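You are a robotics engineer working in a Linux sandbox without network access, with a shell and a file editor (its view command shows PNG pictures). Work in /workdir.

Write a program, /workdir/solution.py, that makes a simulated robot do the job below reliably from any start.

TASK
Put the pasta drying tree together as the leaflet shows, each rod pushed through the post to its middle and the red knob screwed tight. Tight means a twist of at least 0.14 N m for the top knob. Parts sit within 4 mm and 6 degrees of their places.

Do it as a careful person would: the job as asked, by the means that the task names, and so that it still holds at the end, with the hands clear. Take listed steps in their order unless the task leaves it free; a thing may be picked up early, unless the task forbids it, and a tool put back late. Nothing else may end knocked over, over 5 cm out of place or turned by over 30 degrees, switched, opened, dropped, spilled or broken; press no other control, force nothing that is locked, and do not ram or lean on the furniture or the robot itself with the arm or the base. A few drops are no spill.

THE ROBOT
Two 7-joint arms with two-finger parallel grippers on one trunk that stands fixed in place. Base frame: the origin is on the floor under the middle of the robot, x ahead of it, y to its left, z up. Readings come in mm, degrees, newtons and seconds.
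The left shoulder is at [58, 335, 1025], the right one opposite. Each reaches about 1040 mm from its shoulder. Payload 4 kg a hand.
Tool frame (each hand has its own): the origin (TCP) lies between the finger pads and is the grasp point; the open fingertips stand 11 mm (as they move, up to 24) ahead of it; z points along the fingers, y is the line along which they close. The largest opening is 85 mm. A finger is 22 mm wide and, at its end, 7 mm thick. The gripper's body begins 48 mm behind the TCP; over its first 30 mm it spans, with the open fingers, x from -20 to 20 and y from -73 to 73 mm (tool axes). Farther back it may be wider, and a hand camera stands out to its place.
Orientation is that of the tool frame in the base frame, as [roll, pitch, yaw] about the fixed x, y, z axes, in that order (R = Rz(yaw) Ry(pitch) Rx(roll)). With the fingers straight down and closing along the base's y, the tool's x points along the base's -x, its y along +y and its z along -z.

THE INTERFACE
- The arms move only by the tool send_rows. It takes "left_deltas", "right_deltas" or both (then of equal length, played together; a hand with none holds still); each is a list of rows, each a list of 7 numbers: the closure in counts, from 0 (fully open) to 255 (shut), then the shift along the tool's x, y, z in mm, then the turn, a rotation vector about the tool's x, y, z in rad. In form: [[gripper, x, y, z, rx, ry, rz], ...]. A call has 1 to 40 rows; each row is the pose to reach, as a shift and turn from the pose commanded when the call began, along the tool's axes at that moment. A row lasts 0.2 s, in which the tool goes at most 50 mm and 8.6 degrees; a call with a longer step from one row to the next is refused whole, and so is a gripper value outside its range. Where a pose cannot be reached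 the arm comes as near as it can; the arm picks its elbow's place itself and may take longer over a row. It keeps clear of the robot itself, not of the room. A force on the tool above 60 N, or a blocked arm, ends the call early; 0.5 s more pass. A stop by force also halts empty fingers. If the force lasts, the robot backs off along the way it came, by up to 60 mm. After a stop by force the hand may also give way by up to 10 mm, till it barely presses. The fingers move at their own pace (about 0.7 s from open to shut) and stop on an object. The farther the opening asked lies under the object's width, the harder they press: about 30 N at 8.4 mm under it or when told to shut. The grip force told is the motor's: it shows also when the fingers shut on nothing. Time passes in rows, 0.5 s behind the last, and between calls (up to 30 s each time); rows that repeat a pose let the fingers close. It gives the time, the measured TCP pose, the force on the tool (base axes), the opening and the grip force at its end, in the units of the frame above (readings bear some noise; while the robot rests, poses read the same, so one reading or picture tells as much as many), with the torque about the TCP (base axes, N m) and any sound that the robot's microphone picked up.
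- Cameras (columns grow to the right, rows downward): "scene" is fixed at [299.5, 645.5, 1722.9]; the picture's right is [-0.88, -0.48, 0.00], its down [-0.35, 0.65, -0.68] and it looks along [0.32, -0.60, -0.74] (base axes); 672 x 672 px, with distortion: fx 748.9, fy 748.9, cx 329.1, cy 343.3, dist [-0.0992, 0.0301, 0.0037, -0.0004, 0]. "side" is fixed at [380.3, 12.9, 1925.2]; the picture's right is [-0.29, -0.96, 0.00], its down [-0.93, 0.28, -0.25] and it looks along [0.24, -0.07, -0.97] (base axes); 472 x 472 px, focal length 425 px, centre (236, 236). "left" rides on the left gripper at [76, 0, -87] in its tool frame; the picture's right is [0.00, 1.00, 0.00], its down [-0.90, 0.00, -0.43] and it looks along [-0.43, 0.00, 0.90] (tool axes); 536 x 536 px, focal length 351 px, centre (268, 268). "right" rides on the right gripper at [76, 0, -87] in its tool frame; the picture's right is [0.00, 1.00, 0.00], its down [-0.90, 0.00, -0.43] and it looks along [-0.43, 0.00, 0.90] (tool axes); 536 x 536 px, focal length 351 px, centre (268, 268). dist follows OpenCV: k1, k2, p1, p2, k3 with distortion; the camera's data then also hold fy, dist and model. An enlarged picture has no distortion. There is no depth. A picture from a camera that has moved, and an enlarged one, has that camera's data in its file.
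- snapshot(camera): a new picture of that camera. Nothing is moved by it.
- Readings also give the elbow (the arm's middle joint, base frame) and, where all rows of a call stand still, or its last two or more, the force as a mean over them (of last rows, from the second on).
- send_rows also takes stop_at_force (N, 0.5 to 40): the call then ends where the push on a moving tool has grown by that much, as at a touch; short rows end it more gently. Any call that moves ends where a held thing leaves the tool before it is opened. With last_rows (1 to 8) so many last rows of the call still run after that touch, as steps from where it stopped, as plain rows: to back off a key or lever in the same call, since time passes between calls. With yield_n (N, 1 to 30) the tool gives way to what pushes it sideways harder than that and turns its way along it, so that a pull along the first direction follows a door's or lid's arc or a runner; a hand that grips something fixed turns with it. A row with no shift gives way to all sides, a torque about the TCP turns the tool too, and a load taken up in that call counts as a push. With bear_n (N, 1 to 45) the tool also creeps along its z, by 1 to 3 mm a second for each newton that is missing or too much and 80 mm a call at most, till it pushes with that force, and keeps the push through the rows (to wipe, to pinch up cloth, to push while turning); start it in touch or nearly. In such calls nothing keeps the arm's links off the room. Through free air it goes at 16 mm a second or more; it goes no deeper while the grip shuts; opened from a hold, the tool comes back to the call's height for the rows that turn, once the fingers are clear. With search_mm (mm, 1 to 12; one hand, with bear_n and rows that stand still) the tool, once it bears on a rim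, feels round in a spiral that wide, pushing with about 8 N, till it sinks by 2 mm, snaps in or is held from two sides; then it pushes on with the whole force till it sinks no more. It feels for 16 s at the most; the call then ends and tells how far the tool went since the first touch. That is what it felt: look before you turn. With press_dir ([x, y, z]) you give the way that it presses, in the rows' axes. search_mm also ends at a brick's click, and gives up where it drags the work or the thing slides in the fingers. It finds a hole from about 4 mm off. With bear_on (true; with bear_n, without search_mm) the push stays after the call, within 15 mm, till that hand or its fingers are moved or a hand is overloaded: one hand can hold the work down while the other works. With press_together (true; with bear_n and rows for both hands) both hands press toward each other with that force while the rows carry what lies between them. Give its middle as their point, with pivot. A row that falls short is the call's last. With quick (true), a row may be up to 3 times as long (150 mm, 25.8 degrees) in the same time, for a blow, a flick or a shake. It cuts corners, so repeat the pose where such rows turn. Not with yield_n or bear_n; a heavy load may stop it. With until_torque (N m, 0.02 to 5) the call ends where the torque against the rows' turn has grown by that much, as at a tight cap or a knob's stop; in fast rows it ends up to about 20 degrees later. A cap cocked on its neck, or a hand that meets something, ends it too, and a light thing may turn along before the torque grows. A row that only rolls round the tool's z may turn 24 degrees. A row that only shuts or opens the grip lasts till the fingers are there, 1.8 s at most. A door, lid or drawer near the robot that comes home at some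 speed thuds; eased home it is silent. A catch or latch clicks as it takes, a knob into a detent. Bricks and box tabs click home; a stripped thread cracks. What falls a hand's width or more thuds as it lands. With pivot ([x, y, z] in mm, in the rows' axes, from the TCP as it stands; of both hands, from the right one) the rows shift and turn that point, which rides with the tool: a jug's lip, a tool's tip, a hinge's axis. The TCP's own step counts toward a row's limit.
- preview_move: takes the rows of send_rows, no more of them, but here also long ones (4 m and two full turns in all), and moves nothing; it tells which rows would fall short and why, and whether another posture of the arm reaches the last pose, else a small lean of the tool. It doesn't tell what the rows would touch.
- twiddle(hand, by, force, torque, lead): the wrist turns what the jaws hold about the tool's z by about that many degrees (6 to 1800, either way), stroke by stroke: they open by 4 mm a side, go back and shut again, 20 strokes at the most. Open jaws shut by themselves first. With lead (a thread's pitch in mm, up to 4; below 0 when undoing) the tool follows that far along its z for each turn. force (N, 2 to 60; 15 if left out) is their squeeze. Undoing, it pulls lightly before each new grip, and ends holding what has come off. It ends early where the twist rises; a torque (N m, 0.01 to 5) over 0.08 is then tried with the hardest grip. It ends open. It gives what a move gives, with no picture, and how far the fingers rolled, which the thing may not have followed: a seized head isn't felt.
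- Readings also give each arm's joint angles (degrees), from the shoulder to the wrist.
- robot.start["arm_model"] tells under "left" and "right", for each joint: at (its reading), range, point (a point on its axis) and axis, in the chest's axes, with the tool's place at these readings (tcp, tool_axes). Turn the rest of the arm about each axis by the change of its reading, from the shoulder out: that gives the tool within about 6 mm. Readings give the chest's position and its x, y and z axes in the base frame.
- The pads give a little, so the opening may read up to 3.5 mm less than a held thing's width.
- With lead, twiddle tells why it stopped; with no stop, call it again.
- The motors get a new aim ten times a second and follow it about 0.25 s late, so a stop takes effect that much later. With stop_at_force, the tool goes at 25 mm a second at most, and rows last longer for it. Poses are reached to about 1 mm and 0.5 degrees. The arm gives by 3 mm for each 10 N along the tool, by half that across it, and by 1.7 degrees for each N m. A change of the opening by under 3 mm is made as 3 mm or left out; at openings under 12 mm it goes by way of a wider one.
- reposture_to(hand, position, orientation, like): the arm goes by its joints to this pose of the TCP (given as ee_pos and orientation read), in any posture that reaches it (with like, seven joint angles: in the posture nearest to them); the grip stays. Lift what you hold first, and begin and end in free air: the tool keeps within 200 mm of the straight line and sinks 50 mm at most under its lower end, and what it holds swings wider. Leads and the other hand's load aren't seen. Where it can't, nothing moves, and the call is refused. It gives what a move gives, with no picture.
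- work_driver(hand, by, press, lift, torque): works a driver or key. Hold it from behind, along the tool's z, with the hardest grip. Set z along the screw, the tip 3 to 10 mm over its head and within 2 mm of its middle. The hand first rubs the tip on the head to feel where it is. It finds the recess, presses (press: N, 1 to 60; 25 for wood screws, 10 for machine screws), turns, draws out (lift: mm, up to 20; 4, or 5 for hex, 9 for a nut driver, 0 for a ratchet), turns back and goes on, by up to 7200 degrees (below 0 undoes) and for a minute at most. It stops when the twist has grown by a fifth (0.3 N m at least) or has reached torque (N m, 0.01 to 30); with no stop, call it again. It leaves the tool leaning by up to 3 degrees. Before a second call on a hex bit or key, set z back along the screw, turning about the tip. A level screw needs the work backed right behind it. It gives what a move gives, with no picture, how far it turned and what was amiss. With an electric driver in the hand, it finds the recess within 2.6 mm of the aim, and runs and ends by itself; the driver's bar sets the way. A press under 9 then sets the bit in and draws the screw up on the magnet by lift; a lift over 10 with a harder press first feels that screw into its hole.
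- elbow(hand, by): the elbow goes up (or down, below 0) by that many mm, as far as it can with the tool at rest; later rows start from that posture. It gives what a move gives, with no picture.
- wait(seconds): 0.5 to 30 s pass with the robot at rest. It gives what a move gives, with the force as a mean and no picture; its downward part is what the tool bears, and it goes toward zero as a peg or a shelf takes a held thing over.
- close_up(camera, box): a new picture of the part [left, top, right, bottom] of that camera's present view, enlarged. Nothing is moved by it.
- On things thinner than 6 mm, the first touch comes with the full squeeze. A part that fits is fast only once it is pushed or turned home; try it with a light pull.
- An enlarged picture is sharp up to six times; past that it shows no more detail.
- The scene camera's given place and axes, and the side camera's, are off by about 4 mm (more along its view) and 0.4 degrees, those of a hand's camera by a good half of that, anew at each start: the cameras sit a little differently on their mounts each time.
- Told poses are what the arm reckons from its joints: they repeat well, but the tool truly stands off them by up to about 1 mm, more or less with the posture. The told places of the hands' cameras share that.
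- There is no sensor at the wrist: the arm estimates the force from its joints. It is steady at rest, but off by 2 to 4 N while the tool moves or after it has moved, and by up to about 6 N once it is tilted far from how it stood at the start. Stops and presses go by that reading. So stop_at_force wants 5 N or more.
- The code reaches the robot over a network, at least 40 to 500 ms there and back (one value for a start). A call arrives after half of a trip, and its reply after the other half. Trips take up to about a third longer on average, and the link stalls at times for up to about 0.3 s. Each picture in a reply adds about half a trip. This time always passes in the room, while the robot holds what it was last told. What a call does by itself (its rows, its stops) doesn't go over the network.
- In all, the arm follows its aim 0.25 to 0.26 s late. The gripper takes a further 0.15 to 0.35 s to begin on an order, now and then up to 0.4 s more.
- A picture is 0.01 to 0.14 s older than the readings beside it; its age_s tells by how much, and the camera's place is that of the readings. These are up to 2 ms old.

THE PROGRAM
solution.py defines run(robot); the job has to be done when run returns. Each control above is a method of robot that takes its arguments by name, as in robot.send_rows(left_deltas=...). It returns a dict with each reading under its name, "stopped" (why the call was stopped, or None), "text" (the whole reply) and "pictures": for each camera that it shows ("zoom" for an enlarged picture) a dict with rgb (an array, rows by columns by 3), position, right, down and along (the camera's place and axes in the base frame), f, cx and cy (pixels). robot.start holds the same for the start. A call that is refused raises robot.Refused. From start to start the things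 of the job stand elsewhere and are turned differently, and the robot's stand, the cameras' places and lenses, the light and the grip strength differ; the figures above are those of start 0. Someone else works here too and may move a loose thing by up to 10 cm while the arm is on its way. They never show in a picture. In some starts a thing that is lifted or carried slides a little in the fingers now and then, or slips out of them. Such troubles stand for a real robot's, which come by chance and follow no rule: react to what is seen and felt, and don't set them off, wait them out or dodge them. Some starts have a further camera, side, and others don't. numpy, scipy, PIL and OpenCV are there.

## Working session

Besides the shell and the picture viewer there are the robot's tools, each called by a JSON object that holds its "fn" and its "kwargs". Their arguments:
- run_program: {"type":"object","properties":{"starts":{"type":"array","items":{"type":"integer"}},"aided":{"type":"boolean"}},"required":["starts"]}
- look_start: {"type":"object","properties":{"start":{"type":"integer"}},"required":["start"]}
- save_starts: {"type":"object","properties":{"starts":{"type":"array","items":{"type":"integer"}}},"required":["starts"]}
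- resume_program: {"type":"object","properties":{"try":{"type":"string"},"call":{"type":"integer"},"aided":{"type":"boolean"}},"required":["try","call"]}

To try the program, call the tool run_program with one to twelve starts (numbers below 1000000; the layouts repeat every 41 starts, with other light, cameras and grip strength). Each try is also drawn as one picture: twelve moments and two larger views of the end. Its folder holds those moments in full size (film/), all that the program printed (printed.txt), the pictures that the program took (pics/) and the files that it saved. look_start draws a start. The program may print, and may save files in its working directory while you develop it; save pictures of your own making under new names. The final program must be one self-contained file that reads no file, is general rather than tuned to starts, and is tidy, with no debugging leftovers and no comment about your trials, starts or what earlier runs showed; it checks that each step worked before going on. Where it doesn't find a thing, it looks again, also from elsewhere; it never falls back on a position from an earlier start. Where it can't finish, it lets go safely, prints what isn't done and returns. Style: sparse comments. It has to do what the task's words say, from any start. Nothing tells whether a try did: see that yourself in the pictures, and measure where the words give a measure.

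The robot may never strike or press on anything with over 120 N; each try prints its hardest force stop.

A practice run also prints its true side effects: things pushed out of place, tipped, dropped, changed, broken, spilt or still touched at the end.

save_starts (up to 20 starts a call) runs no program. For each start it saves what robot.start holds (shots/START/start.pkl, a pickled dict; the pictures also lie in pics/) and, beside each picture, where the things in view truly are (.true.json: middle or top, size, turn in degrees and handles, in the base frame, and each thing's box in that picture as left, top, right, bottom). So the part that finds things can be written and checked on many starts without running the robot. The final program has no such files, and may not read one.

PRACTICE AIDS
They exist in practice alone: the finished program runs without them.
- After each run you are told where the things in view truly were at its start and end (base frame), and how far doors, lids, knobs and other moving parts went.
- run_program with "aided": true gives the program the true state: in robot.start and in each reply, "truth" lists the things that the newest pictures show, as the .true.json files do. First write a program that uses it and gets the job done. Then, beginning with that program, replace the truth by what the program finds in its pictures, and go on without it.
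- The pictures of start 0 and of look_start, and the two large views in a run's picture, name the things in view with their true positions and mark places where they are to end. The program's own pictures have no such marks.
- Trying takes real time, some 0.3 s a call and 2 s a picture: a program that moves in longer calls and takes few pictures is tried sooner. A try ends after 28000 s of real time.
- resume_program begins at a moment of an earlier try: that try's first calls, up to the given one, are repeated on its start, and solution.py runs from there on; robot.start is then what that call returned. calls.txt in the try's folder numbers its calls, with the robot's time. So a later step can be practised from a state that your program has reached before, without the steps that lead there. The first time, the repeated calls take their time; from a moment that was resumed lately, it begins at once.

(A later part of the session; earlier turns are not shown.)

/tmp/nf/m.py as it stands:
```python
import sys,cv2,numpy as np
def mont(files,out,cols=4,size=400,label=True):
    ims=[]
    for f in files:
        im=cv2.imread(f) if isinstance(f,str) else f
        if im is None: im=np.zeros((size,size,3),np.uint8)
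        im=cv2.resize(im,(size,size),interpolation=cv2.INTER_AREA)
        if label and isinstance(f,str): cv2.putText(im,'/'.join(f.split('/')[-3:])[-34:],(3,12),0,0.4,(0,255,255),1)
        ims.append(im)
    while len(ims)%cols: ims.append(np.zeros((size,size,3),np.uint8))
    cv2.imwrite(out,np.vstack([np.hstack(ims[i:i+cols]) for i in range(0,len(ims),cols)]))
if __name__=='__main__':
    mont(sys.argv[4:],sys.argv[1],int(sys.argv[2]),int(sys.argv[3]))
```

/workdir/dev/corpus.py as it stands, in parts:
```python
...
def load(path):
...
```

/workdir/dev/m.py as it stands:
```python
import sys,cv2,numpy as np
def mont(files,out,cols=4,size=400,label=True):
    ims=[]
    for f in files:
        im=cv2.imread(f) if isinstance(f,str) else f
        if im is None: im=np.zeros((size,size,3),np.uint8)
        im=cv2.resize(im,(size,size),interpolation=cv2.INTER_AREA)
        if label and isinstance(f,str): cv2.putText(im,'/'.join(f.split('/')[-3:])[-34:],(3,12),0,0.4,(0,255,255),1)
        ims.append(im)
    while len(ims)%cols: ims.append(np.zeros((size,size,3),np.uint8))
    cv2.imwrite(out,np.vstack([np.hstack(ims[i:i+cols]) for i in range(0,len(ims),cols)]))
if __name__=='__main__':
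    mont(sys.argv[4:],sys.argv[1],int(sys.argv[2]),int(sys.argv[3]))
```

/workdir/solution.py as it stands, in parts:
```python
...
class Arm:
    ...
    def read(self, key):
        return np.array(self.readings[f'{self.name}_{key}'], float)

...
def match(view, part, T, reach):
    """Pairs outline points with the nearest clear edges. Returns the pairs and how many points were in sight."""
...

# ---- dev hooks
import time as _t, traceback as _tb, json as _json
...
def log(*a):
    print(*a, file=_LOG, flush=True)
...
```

```bash
cd /workdir && grep -n '^!!' runs/037_start21/log.txt | head; n=$(grep -n '^!!' runs/037_start21/log.txt | grep -m1 'rod slipped' | cut -d: -f1); sed -n "$((n-22)),$((n+6))p" runs/037_start21/log.txt | cut -c1-260
```

```text
93:!! travel call 131 t=268.1: the post slipped out of the left hand
94:!! stand_post call 131 t=268.1: the post slipped out of the left hand
174:!! travel call 266 t=501.1: the rod slipped out of the left hand
175:!! thread_rod call 266 t=501.1: the rod slipped out of the left hand
190:!! measure_rods call 286 t=530.6: rod 4 isn't to be seen in the post
204:!! measure_rods call 304 t=563.8: rod 4 isn't to be seen in the post
219:!! measure_rods call 322 t=630.1: rod 4 isn't to be seen in the post
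295:!! plan_for call 444 t=851.9: no rod is to be seen
296:!! thread_rod call 444 t=851.9: no rod is to be seen
311:!! measure_rods call 463 t=883.4: rod 8 isn't to be seen in the post
measure_rods call 230 t=441.9 cpu 0.1 [[93]] [-2.1  0.3] [array([-0.3,  0.6,  0.7])]
thread_rod call 230 t=441.9 cpu 1.4 
plan_for call 230 t=441.9 cpu 0.2 right Hold(height=-45, pitch=-38, sink=12, rise=0) cost -44 at [ 751.2 -317.3  769. ] pick 5/52 place 72/52 roll 0
  232 repo r [770.8, -242.0, 1011.1] F [1.7, 0.2, 1.8] M [-0.4, 0.03, 0.11] 28.5 [-40  73 -69  59  -7  53  88]  dq 22 dt 2.0 miss 2
  233 repo r [697.9, -181.7, 881.1] F [1.7, 0.6, 0.3] M [-0.21, 0.02, 0.17] 28.5 [-25  51 -40  89 -12  24  57]  dq 32 dt 2.3 miss 1
  234 repo r [613.2, -328.6, 889.0] F [1.2, -1.0, 0.5] M [0.01, 0.13, 0.12] 28.5 [-12  28 -12 120 -11  -6  19]  dq 38 dt 2.6 miss 6
  239 send r [698.4, -319.6, 778.6] F [-0.2, -1.0, 0.1] M [-0.07, -0.12, 0.31] 28.5 [ -7  49 -10 106 -12 -13  21]  
grasp call 240 t=457.4 cpu 0.1 [[100]] [-0.9 -0.4  0. ] gap 10.0
  245 repo l [477.6, -6.0, 976.3] F [-0.6, 1.3, -2.2] M [-0.34, -0.05, -0.11] 85.2 [ 61  31   1 137 -46 -61   9]  dq 84 dt 5.1 miss 1
watch call 246 t=468.9 cpu 0.1 left wanted -18 got -18/34 q [ 61  31   1 137 -46 -61   9]
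gauge call 248 t=468.9 cpu 0.3 [[94, 43], [98, 100]] base [ 0.9  1.1 -0.1] held [0.1 1.7 0.7] grip [-0.8  0.1  2.7  0.1 -0.3 -0. ] basetilt 0.3
  249 send r [681.8, -209.2, 883.3] F [0.9, -0.6, -0.2] M [-0.09, -0.14, 0.16] 10.0 [-31  59 -53  76  12  46  66]  
  250 send r [687.5, -191.2, 882.5] F [1.7, -1.1, 0.4] M [-0.06, 0.07, 0.33] 10.0 [-28  59 -53  76  12  46  65]  
unmoved call 251 t=473.8 cpu 0.0 True [[84]] base [0.4 1.5 0.2] held [-0.1  1.2  0.3]
  252 send r [732.1, -56.5, 880.6] F [1.3, 0.3, 1.1] M [-0.21, -0.08, 0.11] 10.0 [-10  63 -48  62  12  46  56]  
measure_rods call 255 t=483.8 cpu 0.1 [[92]] [-2.1  0.3  0.7] [array([-1.4,  1.3,  1.4])]
thread_rod call 255 t=483.8 cpu 1.1 
plan_for call 255 t=483.8 cpu 0.3 left Hold(height=-45, pitch=-38, sink=12, rise=0) cost -41 at [744.1 297.9 769. ] pick 5/52 place -18/52 roll -0
  257 repo l [606.1, 285.4, 888.9] F [-0.3, 0.9, -1.5] M [-0.21, -0.03, -0.12] 28.0 [ 18  28  12 121 -40  -6  26]  dq 55 dt 3.5 miss 3
  262 send l [687.7, 293.7, 779.2] F [0.6, 1.1, 0.0] M [-0.32, 0.33, 0.03] 28.0 [  5  48  -2 108 -34 -16  25]  
grasp call 263 t=496.4 cpu 0.1 [[98]] [-6.3  1.1  0. ] gap 10.0
  266 send l [522.2, 200.5, 900.3] F [-0.6, 2.2, -1.5] M [-0.44, 0.01, -0.25] 0.0 [  1  21 -17 132 -21 -10  26] stopped in row 11 (left hand): the held thing left the tool; the commanded pose is now the measured one 
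!! travel call 266 t=501.1: the rod slipped out of the left hand
!! thread_rod call 266 t=501.1: the rod slipped out of the left hand
  267 send l [522.2, 200.2, 900.1] F [-1.2, 1.7, -1.8] M [-0.35, -0.06, -0.24] 28.0 [  1  21 -17 132 -21 -10  26] heard: thud, thud 
let_go call 267 t=502.3 cpu 0.0 
  269 repo l [577.3, 240.7, 1124.7] F [0.1, 1.6, -1.5] M [-0.28, 0.1, -0.01] 85.2 [ 15   7   1  93  10  48 -18]  dq 59 dt 3.8 miss 1
watch call 270 t=507.7 cpu 0.1 left wanted 0 got 0/72 q [ 15   7   1  93  10  48 -18]
  272 repo l [593.3, 317.5, 1004.3] F [-0.4, -0.4, -0.5] M [-0.08, 0.0, 0.06] 85.2 [-31  26 -36  90   4  51  26]  dq 46 dt 3.3 miss 1
```

View /workdir/runs/037_start22/film.png

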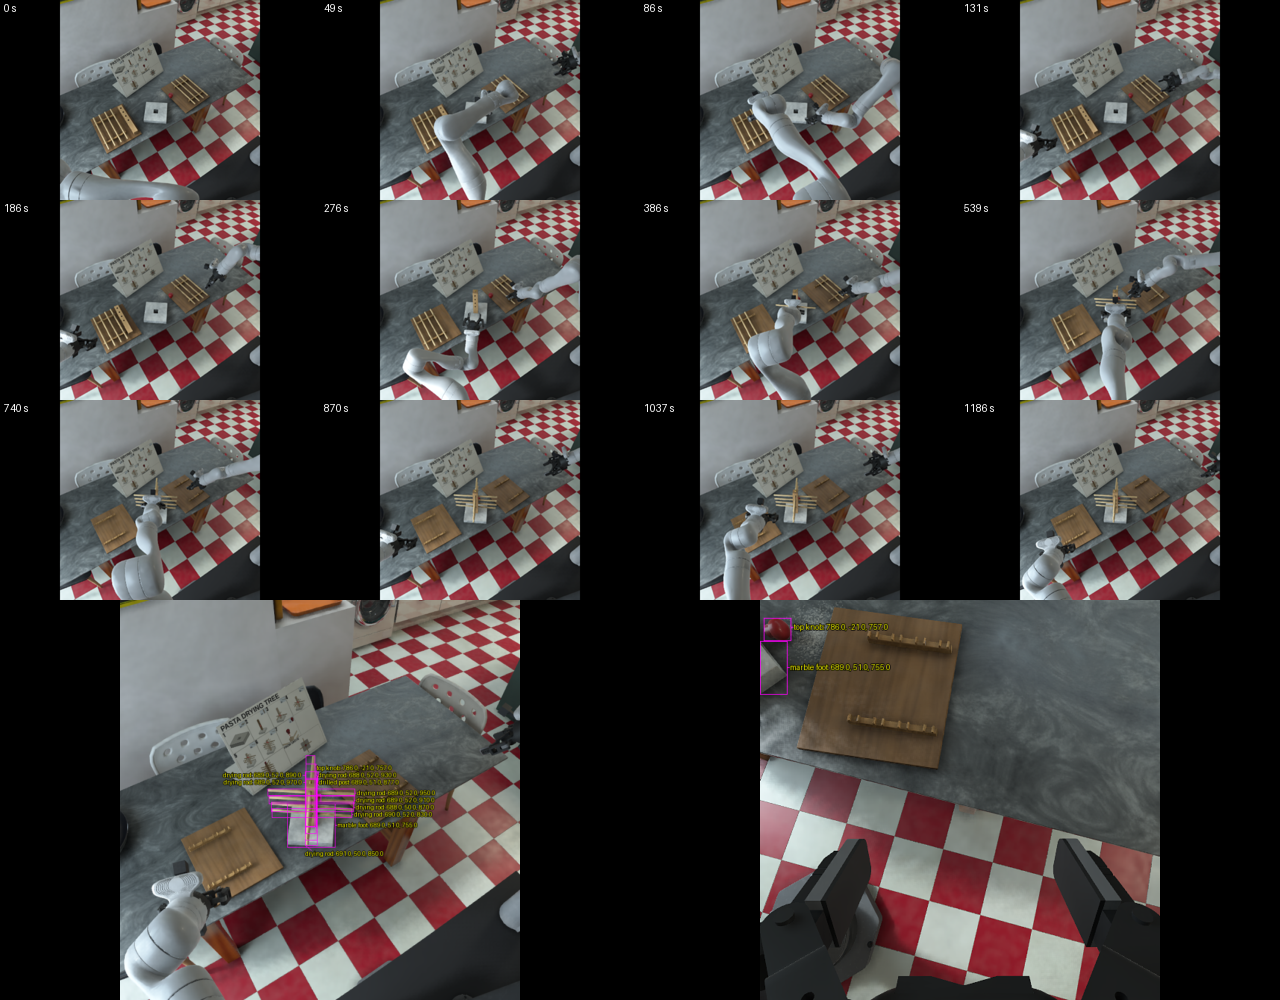

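```bash
cd /workdir && sed -n 90,200p dev/debug.py; grep -n -E '^!!|^plan_for|lay_out|heard|stopped|^identify|^survey' runs/037_start22/log.txt | cut -c1-230 | head -50
```

```text
    _dump('gauge', vs, [base, arm.held], prior=arm.pose @ self._grip, tool=arm.pose)
    for v in vs: _draw(v, [base, arm.held], 'gauge')
    return f'{_sh()} base {_err(base)} held {_err(arm.held)} grip {twist_between(self._grip, arm.grip)} basetilt {tilt(base.pose):.1f}'
def _grasp(self, r, vs, plan):
    self._grip = plan.grip
    for v in vs: _draw(v, [plan.part], 'grasp')
    return f'{_sh()} {_err(plan.part)} gap {plan.arm.gap}'
def _plan(self, p, vs, *a):
    return p and f'{p.arm.name} {p.hold} cost {p.cost:.0f} at {p.part.middle} pick {bearing(p.pick[:3,2]):.0f}/{np.degrees(-np.arcsin(.9999*p.pick[2,2])):.0f} place {bearing(p.place[:3,2]):.0f}/{np.degrees(-np.arcsin(p.place[2,2])):.0f} roll {np.degrees(np.arcsin(p.place[2,1])):.0f}'
def _ident(self, r, vs, views):
    for v in views: _draw(v, self.parts() + self.boards, 'survey')
    for v in vs: _draw(v, [self.knob], 'knob')
    return f'{bool(r)} foot {self.foot.middle} {bearing(self.foot.pose[:3,0]):.0f} post {self.post and self.post.middle} standing {self.standing} loose {len(self.loose)} odd {[r.middle for r in self.loose if abs(r.middle[2]-769)>.1]} fitted {len(self.fitted)} knob {self.knob and (self.knob.middle, round(tilt(self.knob.pose)), _err(self.knob))}'
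def _meas(self, r, vs, arm, idx, *a):
    idx = [i for i in idx if i < len(self.fitted)]
    _dump('rods', vs, [self.post] + [self.fitted[i] for i in idx], idx=idx)
    for v in vs: _draw(v, [self.post] + [self.fitted[i] for i in idx], 'rods')
    return f'{_sh()} {np.array(self.offsets)} {[_err(self.fitted[i]) for i in idx]}'
def _gap(self, r, vs, arm):
    for v in vs: _draw(v, [self.post, self.knob], 'gap')
    return f'{_sh()} {r} {[(t["centre"], t["yaw"]) for t in _TRUTH.get("top knob", []) + _TRUTH.get("drilled post", [])]}'
def _watch(self, r, vs, arm, pts, course, *a):
    z = (arm.pose @ CAMERA)[:3, 2]
    return f'{arm.name} wanted {course:.0f} got {bearing(z):.0f}/{-np.degrees(np.arcsin(z[2])) - 11:.0f} q {np.round(arm.read("joint angles")).astype(int)}'
_wrap(Job, 'gauge', _gauge); _wrap(Scene, 'grasp', _grasp); _wrap(Job, 'plan_for', _plan); _wrap(Job, 'identify', _ident)
_wrap(Job, 'unmoved', _unmoved); _wrap(Job, 'measure_rods', _meas); _wrap(Job, 'knob_gap', _gap); _wrap(Scene, 'watch', _watch)
_wrap(Job, 'widest_stroke', lambda s, r, v: (r[0].name, *r[1:]))
for _n in ('prepare', 'stand_post', 'thread_rod', 'place_knob', 'screw_knob', 'lay_out', 'let_go', 'check_rods'): _wrap(Job, _n)
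def _quiet(name):
    f = getattr(Scene, name)
    def g(self, arm, *a, **k):
        t0 = _t.process_time(); r = f(self, arm, *a, **k)
        if not r or _t.process_time() - t0 > 1.5: log(f'  {name} {arm.name} {r} call {self.robot.calls} cpu {_t.process_time() - t0:.1f}')
        return r
    setattr(Scene, name, g)
for _n in ('glide', 'swing', 'reach'): _quiet(_n)
def _lag(arm): return np.degrees(Rotation.from_matrix(arm.pose[:3, :3] @ arm.goal[:3, :3].T).as_rotvec())[2]
_play = Arm.play
def play(self, poses, **o):
    r = _play(self, poses, **o)
    if self.opening == Knob.opening and 2 <= len(poses) <= 4 and not o and self.goal[2, 3] > 1000: log('idle', self.read('ft_torque')[2], f'{_lag(self):.2f}')
    return r
Arm.play = play
def _ft(self, r, vs, arm):
    if _N[0] % 5 == 0 or r: _draw(vs[0], [self.foot], 'foot')
    return f'{r} {_sh()} {bearing(self.foot.pose[:3, 0]):.1f} Mz {self.other(arm).read("ft_torque")[2]} lag {_lag(self.other(arm)):.2f} N {self.other(arm).read("finger_force")} {[t["yaw"] for t in _TRUTH.get("marble foot", [])]}'
_wrap(Job, 'foot_turned', _ft)
_wrap(Job, 'shift_rod', lambda s, r, v, i: f'{i}')
_wrap(Scene, 'travel')
_run = run
def run(robot):
    spy = _Spy(robot); _run(spy); print('time', spy.time, 'calls', spy.calls, 'cpu', round(_t.process_time()), 'MB', __import__('resource').getrusage(0).ru_maxrss // 1000)
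49:identify call 64 t=147.8 cpu 18.7 True foot [688.8  51.1 770. ] 55 post [739.3 255.7 766. ] standing False loose 8 odd [] fitted 0 knob (array([ 754.3, -121.7,  772. ]), 0, array([-0.7,  0.3,  0. ]))
51:plan_for call 64 t=147.8 cpu 0.1 right Hold(height=24.0, pitch=55, sink=12.0, rise=0.0) cost -64 at [ 754.3 -121.7  772. ] pick 45/55 place 45/55 roll -0
52:plan_for call 64 t=147.8 cpu 0.0 left Hold(height=115, pitch=0, sink=12.0, rise=0.0) cost -45 at [739.3 255.7 766. ] pick 0/89 place -35/-0 roll 0
54:  70 send l [729.8, 254.8, 801.7] F [-0.8, -0.4, 1.0] M [-0.02, 0.05, 0.05] 58.4 [ 6 64 -1 45  1 71 -9] stopped in row 6 (left hand): the force on the tool changed by as much as was asked; the commanded pose now lies on the row
55:!! grasp call 70 t=161.4: the left hand met something on its way to the post
56:!! stand_post call 70 t=161.4: the left hand met something on its way to the post
68:identify call 86 t=189.4 cpu 18.0 True foot [688.8  51.3 770. ] 55 post [753.8 282.7 766. ] standing False loose 8 odd [] fitted 0 knob (array([ 754.3, -121.7,  772. ]), 0, array([-0.7,  0.3,  0. ]))
69:plan_for call 86 t=189.4 cpu 0.1 left Hold(height=115, pitch=0, sink=12.0, rise=0.0) cost -21 at [753.8 282.7 766. ] pick 0/89 place -35/-0 roll 0
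78:  106 send l [680.3, 57.8, 882.1] F [-2.5, -2.7, -3.1] M [-0.07, 0.08, 0.29] 32.1 [-19  82 -47 114  33 -68  44] stopped in row 8 (left hand): the force on the tool changed by as much as was asked; the commanded pose now lies on
82:plan_for call 114 t=262.1 cpu 0.3 right Hold(height=-45, pitch=-38, sink=12, rise=0) cost -41 at [ 730.4 -217.8  769. ] pick 6/52 place 55/52 roll 0
97:plan_for call 142 t=313.2 cpu 0.6 left Hold(height=-45, pitch=-38, sink=12, rise=0) cost -25 at [741.9 323.7 769. ] pick 2/52 place -35/52 roll -0
118:plan_for call 174 t=375.5 cpu 0.2 right Hold(height=-45, pitch=-38, sink=12, rise=0) cost -41 at [ 735.  -262.7  769. ] pick 6/52 place 55/52 roll 0
133:plan_for call 199 t=427.0 cpu 0.3 left Hold(height=-45, pitch=-38, sink=12, rise=0) cost -27 at [740.6 368.6 769. ] pick 2/52 place -35/52 roll -0
148:plan_for call 224 t=478.8 cpu 0.1 right Hold(height=-45, pitch=-38, sink=12, rise=0) cost -43 at [ 744.6 -352.4  769. ] pick 6/52 place 56/52 roll 0
168:plan_for call 255 t=539.4 cpu 0.2 left Hold(height=-45, pitch=-24, sink=12, rise=0) cost -30 at [739.5 414.1 769. ] pick 2/66 place -34/66 roll -0
182:plan_for call 278 t=590.5 cpu 0.1 right Hold(height=-45, pitch=-38, sink=12, rise=0) cost -43 at [ 740.  -307.6  769. ] pick 6/52 place 56/52 roll 0
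204:plan_for call 311 t=656.5 cpu 0.1 left Hold(height=-45, pitch=-38, sink=12, rise=0) cost -32 at [738.  458.8 769. ] pick 2/52 place -34/52 roll -0
231:plan_for call 357 t=733.3 cpu 0.1 right Hold(height=24.0, pitch=55, sink=12.0, rise=0.0) cost -64 at [ 754.3 -121.7  772. ] pick 15/55 place 15/55 roll 0
233:!! grasp call 362 t=742.7: the knob isn't where it was
234:!! place_knob call 362 t=742.7: the knob isn't where it was
263:identify call 391 t=798.0 cpu 4.8 True foot [688.6  51.4 769.8] 145 post [688.6  51.4 870.8] standing True loose 0 odd [] fitted 8 knob (array([785.6, -22.7, 757.8]), 71, array([-0.6,  0.2,  0.2]))
264:lay_out call 391 t=798.0 cpu 11.6 
265:!! plan_for call 391 t=798.0: the knob can't be taken the right way
266:!! place_knob call 391 t=798.0: the knob can't be taken the right way
280:identify call 407 t=841.5 cpu 1.4 True foot [688.7  51.5 769.8] 145 post [688.7  51.5 870.8] standing True loose 0 odd [] fitted 8 knob (array([785.6, -22.7, 757.8]), 71, array([-0.6,  0.2,  0.2]))
281:lay_out call 407 t=841.5 cpu 12.0 
282:!! plan_for call 407 t=841.5: the knob can't be taken the right way
283:!! place_knob call 407 t=841.5: the knob can't be taken the right way
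308:identify call 438 t=913.0 cpu 3.2 True foot [688.7  51.4 769.8] 145 post [688.7  51.4 870.8] standing True loose 0 odd [] fitted 8 knob (array([785.6, -22.7, 757.8]), 71, array([-0.6,  0.2,  0.2]))
309:lay_out call 438 t=913.0 cpu 11.5 
310:!! plan_for call 438 t=913.0: the knob can't be taken the right way
311:!! place_knob call 438 t=913.0: the knob can't be taken the right way
334:identify call 467 t=983.2 cpu 3.6 True foot [688.7  51.6 769.8] 145 post [688.7  51.6 870.8] standing True loose 0 odd [] fitted 8 knob (array([785.6, -22.7, 757.8]), 71, array([-0.6,  0.2,  0.2]))
335:lay_out call 467 t=983.2 cpu 12.3 
336:!! plan_for call 467 t=983.2: the knob can't be taken the right way
337:!! place_knob call 467 t=983.2: the knob can't be taken the right way
360:identify call 496 t=1055.0 cpu 4.6 True foot [688.8  51.5 769.8] 145 post [688.8  51.5 870.8] standing True loose 0 odd [] fitted 8 knob (array([785.6, -22.7, 757.8]), 71, array([-0.6,  0.2,  0.2]))
361:lay_out call 496 t=1055.0 cpu 14.6 
362:!! plan_for call 496 t=1055.0: the knob can't be taken the right way
363:!! place_knob call 496 t=1055.0: the knob can't be taken the right way
397:identify call 540 t=1162.7 cpu 5.6 True foot [688.7  51.5 769.8] 145 post [688.7  51.5 870.8] standing True loose 0 odd [] fitted 8 knob (array([785.6, -22.7, 757.8]), 71, array([-0.6,  0.2,  0.2]))
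398:lay_out call 540 t=1162.7 cpu 11.4 
399:!! plan_for call 540 t=1162.7: the knob can't be taken the right way
400:!! place_knob call 540 t=1162.7: the knob can't be taken the right way
```

```bash
cd /workdir && python3 - <<'P'
import glob,pickle
last=None
for f in sorted(glob.glob('runs/037_start22/d*.pkl')):
    d=pickle.load(open(f,'rb')); k=d['truth'].get('top knob')
    if k:
        s=(k[0]['centre'],k[0].get('tilt'),k[0].get('yaw'))
        if s!=last: print(f,s); last=s
P
```

```text
runs/037_start22/d013_gauge.pkl ([755.0, -122.0, 770.0], 0, -125.0)
runs/037_start22/d020_gauge.pkl ([786.0, -21.0, 757.0], 71, 179.0)
```

```bash
cd /workdir && sed -n 70,96p runs/037_start22/log.txt | cut -c1-220; ls runs/037_start22/ | grep -E '^[vd]0(1|2[0-4])' | tr '\n' ' '; python3 - <<'P'
import glob,pickle
for f in sorted(glob.glob('runs/037_start22/d0[12]*.pkl'))[:6]:
    d=pickle.load(open(f,'rb')); print(f,{k:[t['centre'] for t in v] for k,v in d['truth'].items() if k!='drying rod'})
P
```

```text
  88 repo l [743.9, 282.3, 857.4] F [0.0, -0.4, -0.5] M [-0.14, 0.09, -0.08] 38.8 [ 4 63  0 36  0 81 -4]  dq 82 dt 5.2 miss 0
  92 send l [743.4, 281.9, 777.6] F [-0.6, -0.5, -0.9] M [0.01, -0.04, 0.13] 38.8 [ 4 67  0 42  0 71 -4]  
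grasp call 93 t=222.4 cpu 0.1 [[99]] [-0.2 -0.2  0. ] gap 32.1
  97 repo r [807.1, -635.3, 1158.2] F [0.9, 1.1, -0.6] M [-0.04, 0.2, -0.43] 85.3 [-50  43 -34  87  30 -30  22]  dq 79 dt 5.2 miss 1
  98 repo r [565.1, -120.4, 867.2] F [2.7, 1.2, 2.8] M [-0.37, 0.3, 0.13] 85.3 [ -7  54  -2 127  60 -71   2]  dq 43 dt 3.2 miss 2
watch call 99 t=239.4 cpu 0.2 right wanted 55 got 54/32 q [ -7  54  -2 127  60 -71   2]
gauge call 101 t=239.4 cpu 0.5 [[90, 3], [93, 89]] base [ 0.   0.5 -0.1] held [-0.6 -0.7  1.2] grip [-1.2 -0.6  0.3 -0.1  0.2  0. ] basetilt 0.0
gauge call 104 t=243.7 cpu 0.4 [[87, 0], [94, 87]] base [ 0.2  0.8 -0.1] held [-0.9 -0.   0.3] grip [-1.6 -0.6  0.2 -0.1  0.3  0.2] basetilt 0.0
  106 send l [680.3, 57.8, 882.1] F [-2.5, -2.7, -3.1] M [-0.07, 0.08, 0.29] 32.1 [-19  82 -47 114  33 -68  44] stopped in row 8 (left hand): the force on the tool changed by as much as was asked; the commanded pose now 
gauge call 109 t=250.2 cpu 0.5 [[89, 0], [91, 87]] base [ 0.1  0.6 -0.2] held [-0.8 -0.6  1. ] grip [-1.4 -0.5 -0.  -0.   0.2  0.2] basetilt 0.0
  111 send l [680.0, 57.8, 861.6] F [-3.5, -3.2, 4.6] M [0.14, 0.44, 0.74] 32.1 [-19  85 -46 112  35 -69  44]  
stand_post call 114 t=262.1 cpu 2.0 
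plan_for call 114 t=262.1 cpu 0.3 right Hold(height=-45, pitch=-38, sink=12, rise=0) cost -41 at [ 730.4 -217.8  769. ] pick 6/52 place 55/52 roll 0
  116 repo r [653.9, -324.2, 965.0] F [2.3, 2.0, 1.4] M [-0.36, 0.45, -0.2] 27.6 [-12  39  15 121  62 -69  18]  dq 18 dt 2.7 miss 2
  117 repo r [592.9, -232.3, 889.3] F [0.2, 1.3, 0.3] M [-0.26, 0.2, -0.17] 27.6 [ 22  27  12 122  11  -7 -17]  dq 62 dt 5.1 miss 2
  122 send r [678.6, -224.3, 778.6] F [1.7, 0.8, 2.0] M [-0.07, 0.47, -0.11] 27.6 [ 18  48  10 109  10 -15 -18]  
grasp call 123 t=280.8 cpu 0.2 [[100]] [-0.9  0.1  0. ] gap 9.9
  129 repo l [527.0, 233.6, 881.3] F [-1.1, -4.9, 1.1] M [0.27, 0.27, 0.46] 85.3 [-30  60  -2 116  95 -82  -4]  dq 59 dt 4.1 miss 2
watch call 130 t=291.7 cpu 0.1 left wanted -35 got -65/22 q [-30  60  -2 116  95 -82  -4]
gauge call 132 t=291.7 cpu 0.3 [[95, 0], [91, 98]] base [ 0.9 -2.5 -0.2] held [-1.2 -1.   1.1] grip [11.4  0.5 -2.1 -0.1 19.1  0.2] basetilt 0.4
gauge call 135 t=295.3 cpu 0.3 [[98, 97], [96, 100]] base [-0.7 -0.6  0.2] held [-1.3 -2.1 -0.7] grip [11.3  0.6 -3.7 -0.1 19.1  0.2] basetilt 0.5
  136 send r [566.5, -124.4, 837.8] F [1.1, 1.0, 3.3] M [-0.51, 0.26, -0.03] 9.9 [-26  53 -36 123  50 -28  12]  
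  137 send r [577.0, -108.7, 837.9] F [1.5, 0.3, 0.2] M [-0.25, 0.22, 0.1] 9.9 [-24  53 -36 121  48 -27  12]  
unmoved call 138 t=301.9 cpu 0.0 True [[98]] base [-0.2 -1.2  0.1] held [-1.8 -2.5 -0.2]
  139 send r [659.1, 7.5, 835.4] F [2.6, 0.1, 2.0] M [-0.46, 0.41, 0.19] 9.9 [ -7  58 -36 101  40 -18   9]  
measure_rods call 142 t=313.2 cpu 0.2 [[91]] [-2.7] [array([-0.8, -0.7,  0.9])]
thread_rod call 142 t=313.2 cpu 1.5 
d013_gauge.pkl d015_gauge.pkl d017_gauge.pkl d020_gauge.pkl d022_gauge.pkl v010_survey.jpg v011_survey.jpg v012_survey.jpg v013_grasp.jpg v014_gauge.jpg v015_gauge.jpg v016_gauge.jpg v017_gauge.jpg v018_gauge.jpg v019_gauge.jpg v020_grasp.jpg v021_gauge.jpg v022_gauge.jpg v023_gauge.jpg v024_gauge.jpg runs/037_start22/d013_gauge.pkl {'marble foot': [[689.0, 51.0, 755.0]], 'drilled post': [[688.0, 52.0, 935.0]], 'top knob': [[755.0, -122.0, 770.0]], 'rod board': [[734.0, -249.0, 755.0]], 'post board': [[742.0, 354.0, 755.0]], 'leaflet': [[1077.0, -6.0, 873.0]]}
runs/037_start22/d015_gauge.pkl {'marble foot': [[689.0, 51.0, 755.0]], 'drilled post': [[690.0, 52.0, 904.0]], 'top knob': [[755.0, -122.0, 770.0]], 'rod board': [[734.0, -249.0, 755.0]], 'post board': [[742.0, 354.0, 755.0]], 'leaflet': [[1077.0, -6.0, 873.0]]}
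runs/037_start22/d017_gauge.pkl {'marble foot': [[689.0, 51.0, 755.0]], 'drilled post': [[691.0, 52.0, 905.0]], 'top knob': [[755.0, -122.0, 770.0]], 'rod board': [[734.0, -249.0, 755.0]], 'post board': [[742.0, 354.0, 755.0]], 'leaflet': [[1077.0, -6.0, 873.0]]}
runs/037_start22/d020_gauge.pkl {'marble foot': [[689.0, 51.0, 755.0]], 'drilled post': [[690.0, 51.0, 877.0]], 'top knob': [[786.0, -21.0, 757.0]], 'rod board': [[734.0, -249.0, 755.0]], 'post board': [[742.0, 354.0, 755.0]]}
runs/037_start22/d022_gauge.pkl {'marble foot': [[689.0, 51.0, 755.0]], 'drilled post': [[690.0, 51.0, 877.0]], 'top knob': [[786.0, -21.0, 757.0]], 'rod board': [[734.0, -249.0, 755.0]], 'post board': [[742.0, 354.0, 755.0]]}
runs/037_start22/d025_rods.pkl {'marble foot': [[689.0, 51.0, 755.0]], 'drilled post': [[689.0, 51.0, 877.0]], 'top knob': [[786.0, -21.0, 757.0]], 'rod board': [[734.0, -249.0, 755.0]], 'post board': [[742.0, 354.0, 755.0]]}
```

```bash
cd /workdir && python3 dev/m.py /tmp/a.png 3 520 runs/037_start22/v0{20,21,22}_*.jpg; sed -n 115,130p runs/037_start22/calls.txt; grep -h '^gauge' runs/03[2-7]*/log.txt | sed 's/.*grip \[//; s/\].*//' | awk '{a=$5<0?-$5:$5; if(a>4) print}' | wc -l;  grep '^gauge' runs/03[2-7]*/log.txt | awk '{s=$0; sub(/.*grip \[/,"",s); sub(/\].*/,"",s); n=split(s,v," "); a=v[5]<0?-v[5]:v[5]; if(a>4 && (s!=last)) {split($1,f,"/"); if (f[2]!=lf || $3-lc>12) print f[2], $3, s; lf=f[2]; lc=$3}; last=s}'
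```

```text
115 264.8 s send_rows
116 267.5 s reposture_to
117 272.6 s reposture_to
118 272.9 s preview_move
119 274.5 s send_rows
120 274.9 s close_up
121 276.4 s send_rows
122 279.1 s send_rows
123 280.8 s send_rows
124 282.3 s send_rows
125 282.8 s preview_move
126 285.8 s send_rows
127 286.3 s preview_move
128 287.6 s send_rows
129 291.7 s reposture_to
130 292.1 s preview_move
17
032_start57 160 15.2 -0.3 -2.5  0.5 16.4 -0.1
032_start82 136 16.7  0.8 -0.2 -0.  24.   0.3
032_start83 321  4.8  0.5  0.  -0.   7.  -0.2
034_start87 333  2.9  0.3  1.  -0.   5.8  0.1
034_start87 360  5.3 -0.   0.2 -0.2  9.   0.1
034_start90 456  1.  -0.3  1.8  0.3  5.2 -0. 
034_start91 363 -13.8   0.1   4.8  -0.    4.6  -0.2
037_start22 132 11.4  0.5 -2.1 -0.1 19.1  0.2
```

View /tmp/a.png

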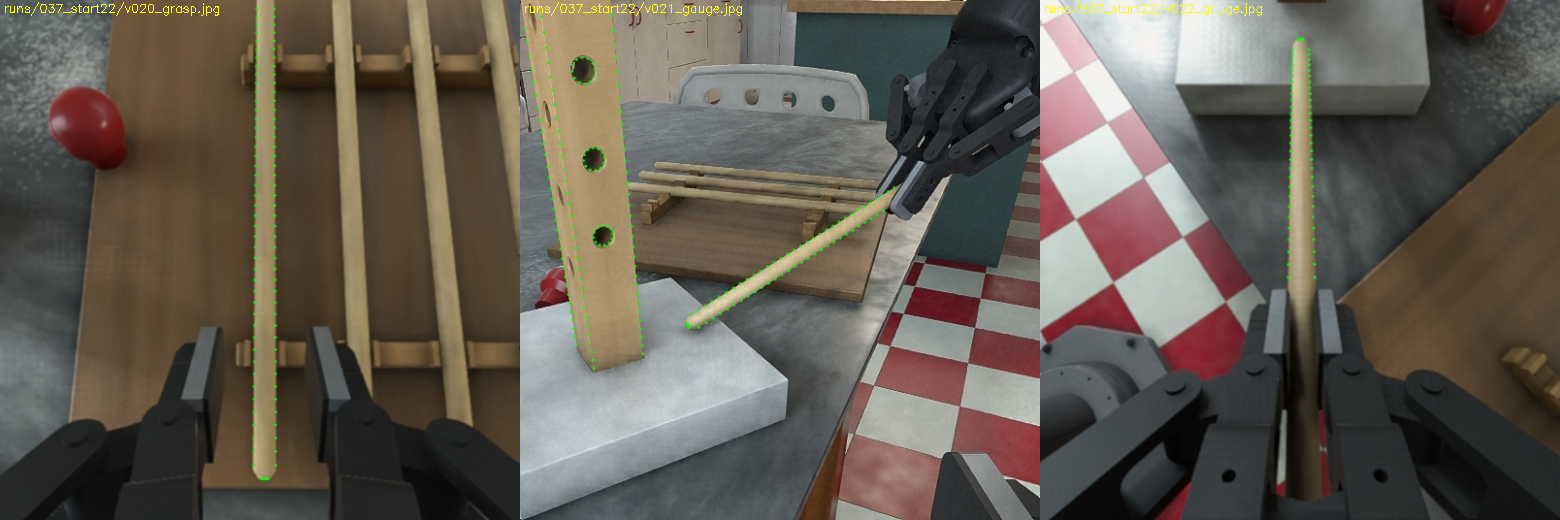

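```bash
cd /workdir && python3 - <<'P'
import glob,re,os
tot=0;runs=0;withdrop=0
for f in sorted(glob.glob('runs/0*/log.txt')):
    src=open(os.path.dirname(f)+'/solution.py').read()
    if 'practice drop' in src or '_FAULT' in src or 'fault' in src.split('dev hooks')[-1].replace('default',''): continue
    L=open(f).read().split('\n'); g=None; n=sum(l.startswith('grasp call') for l in L); tot+=n; runs+=n>5; d=0
    for k,l in enumerate(L):
        if l.startswith('grasp call'): g=k
        m=re.match(r'!! (\w+) call (\d+) t=([\d.]+): the (\w+) slipped',l)
        if m and g is not None:
            mg=re.match(r'grasp call (\d+) t=([\d.]+)',L[g]); p0=re.search(r'\[[^\]]*\]',L[g-1]); p1=re.search(r'\[[^\]]*\]',L[k-1])
            print(f[5:-8],m[4],m[1],'calls',int(m[2])-int(mg[1]),'dt %.1f'%(float(m[3])-float(mg[2])),p0 and p0[0],p1 and p1[0]); g=None; d=1
    withdrop+=d
print(tot,runs,withdrop)
P
grep -l slipped runs/*/printed.txt | wc -l; ls runs | wc -l
```

```text
023_start3 rod let_go calls 20 dt 33.7 [668.7, 449.3, 778.5] None
026_start0 rod travel calls 8 dt 17.2 [640.7, 296.1, 780.2] [584.9, 231.6, 880.4]
027_start45 rod travel calls 3 dt 3.6 [688.9, 143.9, 776.9] [631.1, 108.4, 843.9]
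032_start83 rod thread_rod calls 1 dt 1.1 [625.2, 295.5, 778.6] [[100]
037_start21 post travel calls 3 dt 3.2 [741.2, 183.9, 777.4] [741.2, 183.7, 926.4]
037_start21 rod travel calls 3 dt 4.7 [687.7, 293.7, 779.2] [522.2, 200.5, 900.3]
354 33 5
15
91
```

```bash
cd /workdir && grep slipped runs/*/printed.txt | cut -c6-120; python3 - <<'P'
import glob,re,os
# durations of carries, and all runs with slides
for f in sorted(glob.glob('runs/03[2-7]*/log.txt')+glob.glob('runs/02[6-9]*/log.txt')+glob.glob('runs/03[01]*/log.txt')):
    L=open(f).read().split('\n'); out=[]; fresh=False
    for l in L:
        if l.startswith('grasp call'): fresh=True
        m=re.match(r'gauge call (\d+).*grip \[([^\]]*)\]',l)
        if m and fresh:
            v=[float(x) for x in m[2].split()]; fresh=False
            out.append('%.0f/%.0f'%(v[0],v[4]) if abs(v[4])>1.5 or abs(v[0])>3 else '.')
        if 'slipped' in l and l.startswith('!!') and out[-1:]!=['DROP']: out.append('DROP')
    print(f[5:-8],' '.join(out))
P
```

```text
023_start3/printed.txt:fit rod 6: the rod slipped out of the left hand
026_start0/printed.txt:fit rod 7: the rod slipped out of the left hand
027_start45/printed.txt:fit rod 4: the rod slipped out of the left hand
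032_start83/printed.txt:fit rod 6: the rod slipped out of the left hand
033_start84/printed.txt:stand the post: the post slipped out of the left hand
033_start84/printed.txt:fit rod 4: the rod slipped out of the left hand
033_start84/printed.txt:screw the knob on: the knob slipped out of the right hand
033_start85/printed.txt:stand the post: the post slipped out of the left hand
033_start85/printed.txt:fit rod 4: the rod slipped out of the right hand
033_start85/printed.txt:screw the knob on: the knob slipped out of the right hand
033_start87/printed.txt:stand the post: the post slipped out of the left hand
033_start88/printed.txt:stand the post: the post slipped out of the left hand
033_start88/printed.txt:fit rod 4: the rod slipped out of the left hand
033_start88/printed.txt:screw the knob on: the knob slipped out of the right hand
034_start87/printed.txt:stand the post: the post slipped out of the left hand
034_start87/printed.txt:fit rod 4: the rod slipped out of the left hand
034_start87/printed.txt:screw the knob on: the knob slipped out of the right hand
034_start89/printed.txt:get the knob ready: the knob slipped out of the left hand
034_start90/printed.txt:stand the post: the post slipped out of the left hand
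034_start90/printed.txt:fit rod 4: the rod slipped out of the left hand
034_start90/printed.txt:screw the knob on: the knob slipped out of the right hand
034_start91/printed.txt:stand the post: the post slipped out of the left hand
034_start91/printed.txt:fit rod 4: the rod slipped out of the left hand
034_start91/printed.txt:screw the knob on: the knob slipped out of the right hand
035_start21/printed.txt:get the knob ready: the knob slipped out of the right hand
035_start23/printed.txt:fit rod 3: the rod slipped out of the right hand
035_start23/printed.txt:fit rod 7: the rod slipped out of the right hand
037_start21/printed.txt:stand the post: the post slipped out of the left hand
037_start21/printed.txt:fit rod 4: the rod slipped out of the left hand
026_start0 . . . 3/6 . . . DROP . . .
026_start1 . . . . . . . . . .
026_start11 . . . . . . . . . -1/2
026_start15 . . . . . . . . . 1/-4
027_start43 . . .
027_start45 . . . . DROP . . . . . .
027_start46 . . . . . . . . . . . .
027_start47 . .
027_start48 
027_start49 . . . . . . . . . .
027_start50 . . . . . . . . . .
027_start51 . . . . . . . . . .
028_start43 . . . . . . . . . .
028_start46 . . . . . . . . . .
028_start47 . . . . . . . . . .
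028_start48 . . . . . . . . . .
029_start44 . . . . . . . . . .
029_start53 . . . . . . . . . .
029_start54 . . . . . . . . . .
029_start55 . . 6/9 . . . . . . . .
030_start57 
030_start58 . . . . . . . . . .
030_start59 . . . . . . . . . .
030_start60 . . . . . . . 12/19 . .
031_start48 . . . . . . . . . .
031_start57 . . . . . . . . . .
032_start57 . . . 15/16 . . . . . .
032_start82 . . 17/24 . . . . . . .
032_start83 . . . . . . DROP . . 5/7 .
032_start86 . . . . . . . . . .
033_start84 DROP . . . . DROP . . . . . DROP
033_start85 DROP . . . . DROP . . . . . DROP 1/-2
033_start87 DROP . . . . .
033_start88 DROP . . . . DROP . . . . . DROP .
034_start87 DROP . . . . DROP . . 3/6 5/9 . DROP
034_start89 DROP
034_start90 DROP . . . . DROP . . 1/5 . . DROP .
034_start91 DROP . . . . DROP . . . . -14/5 DROP .
037_start20 . . . . . . . . . .
037_start21 DROP . . . . DROP . . . .
037_start22 . 11/19 . . . . . . .
```

```bash
cd /workdir && ls runs/035_start22/pics | grep png | sed -n 14,50p | tr '\n' ' '; echo; ls runs/035_start20/pics | grep png | sed -n 14,120p | tr '\n' ' '; ls runs/035_start2[02]/film; python3 - <<'P'
import cv2,glob,numpy as np
rows=[]
for r in ('035_start20','035_start22'):
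    fs=sorted(glob.glob(f'runs/{r}/film/*.png'))
    ims=[]
    for f in fs:
        im=cv2.imread(f)[150:500,150:600].copy(); cv2.putText(im,r+f.split('/')[-1],(4,14),0,.45,(0,255,255)); ims.append(im)
    rows+=[np.hstack(ims[i:i+4]) for i in (0,4,8)]
cv2.imwrite('/tmp/a.png',np.vstack(rows))
P
```

```text
048_zoom.png 052_left.png 057_left.png 062_right.png 067_right.png 071_zoom.png 076_zoom.png 081_zoom.png 086_zoom.png 097_zoom.png 098_zoom.png 100_zoom.png 101_zoom.png 107_zoom.png 115_zoom.png 128_zoom.png 129_zoom.png 132_zoom.png 137_zoom.png 144_zoom.png 157_zoom.png 158_zoom.png 161_zoom.png 162_zoom.png 165_zoom.png 170_zoom.png 175_zoom.png 187_zoom.png 188_zoom.png 191_zoom.png 196_zoom.png 201_zoom.png 214_zoom.png 215_zoom.png 219_zoom.png 223_zoom.png 229_zoom.png 
053_zoom.png 059_left.png 064_left.png 070_right.png 075_right.png 080_zoom.png 086_zoom.png 091_zoom.png 097_zoom.png 107_zoom.png 108_zoom.png 110_zoom.png 112_zoom.png 118_zoom.png 123_zoom.png 136_zoom.png 137_zoom.png 140_zoom.png 145_zoom.png 152_zoom.png 165_zoom.png 166_zoom.png 170_zoom.png 174_zoom.png 181_zoom.png 194_zoom.png 195_zoom.png 199_zoom.png 203_zoom.png 210_zoom.png 223_zoom.png 224_zoom.png 227_zoom.png 232_zoom.png 238_zoom.png 251_zoom.png 252_zoom.png 255_zoom.png 260_zoom.png 266_zoom.png 278_zoom.png 279_zoom.png 282_zoom.png 287_zoom.png 291_zoom.png 294_zoom.png 307_zoom.png 310_zoom.png 314_zoom.png 327_zoom.png 328_zoom.png 331_zoom.png 335_zoom.png 340_zoom.png 343_zoom.png 355_zoom.png 358_zoom.png 364_zoom.png 375_zoom.png 376_zoom.png 379_zoom.png 384_zoom.png 388_zoom.png 391_zoom.png 403_zoom.png 406_zoom.png 411_zoom.png 415_left.png 418_left.png 423_right.png 426_right.png 429_zoom.png 437_zoom.png 442_zoom.png 448_zoom.png 465_zoom.png 466_zoom.png 468_zoom.png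 469_zoom.png 474_zoom.png 479_zoom.png 503_zoom.png 520_zoom.png 538_zoom.png 544_zoom.png 553_zoom.png 558_zoom.png 563_zoom.png 577_zoom.png 595_zoom.png 600_zoom.png 604_zoom.png 606_zoom.png 608_zoom.png 610_zoom.png 612_zoom.png 614_zoom.png 616_zoom.png 618_zoom.png 620_zoom.png 623_zoom.png 627_zoom.png 629_zoom.png 631_zoom.png 633_zoom.png 635_zoom.png 637_zoom.png runs/035_start20/film:
00_0s.png
01_39s.png
02_86s.png
03_132s.png
04_216s.png
05_308s.png
06_475s.png
07_660s.png
08_823s.png
09_964s.png
10_1189s.png
11_1376s.png

runs/035_start22/film:
00_0s.png
01_48s.png
02_91s.png
03_134s.png
04_191s.png
05_274s.png
06_377s.png
07_528s.png
08_730s.png
09_858s.png
10_1005s.png
11_1162s.png
```

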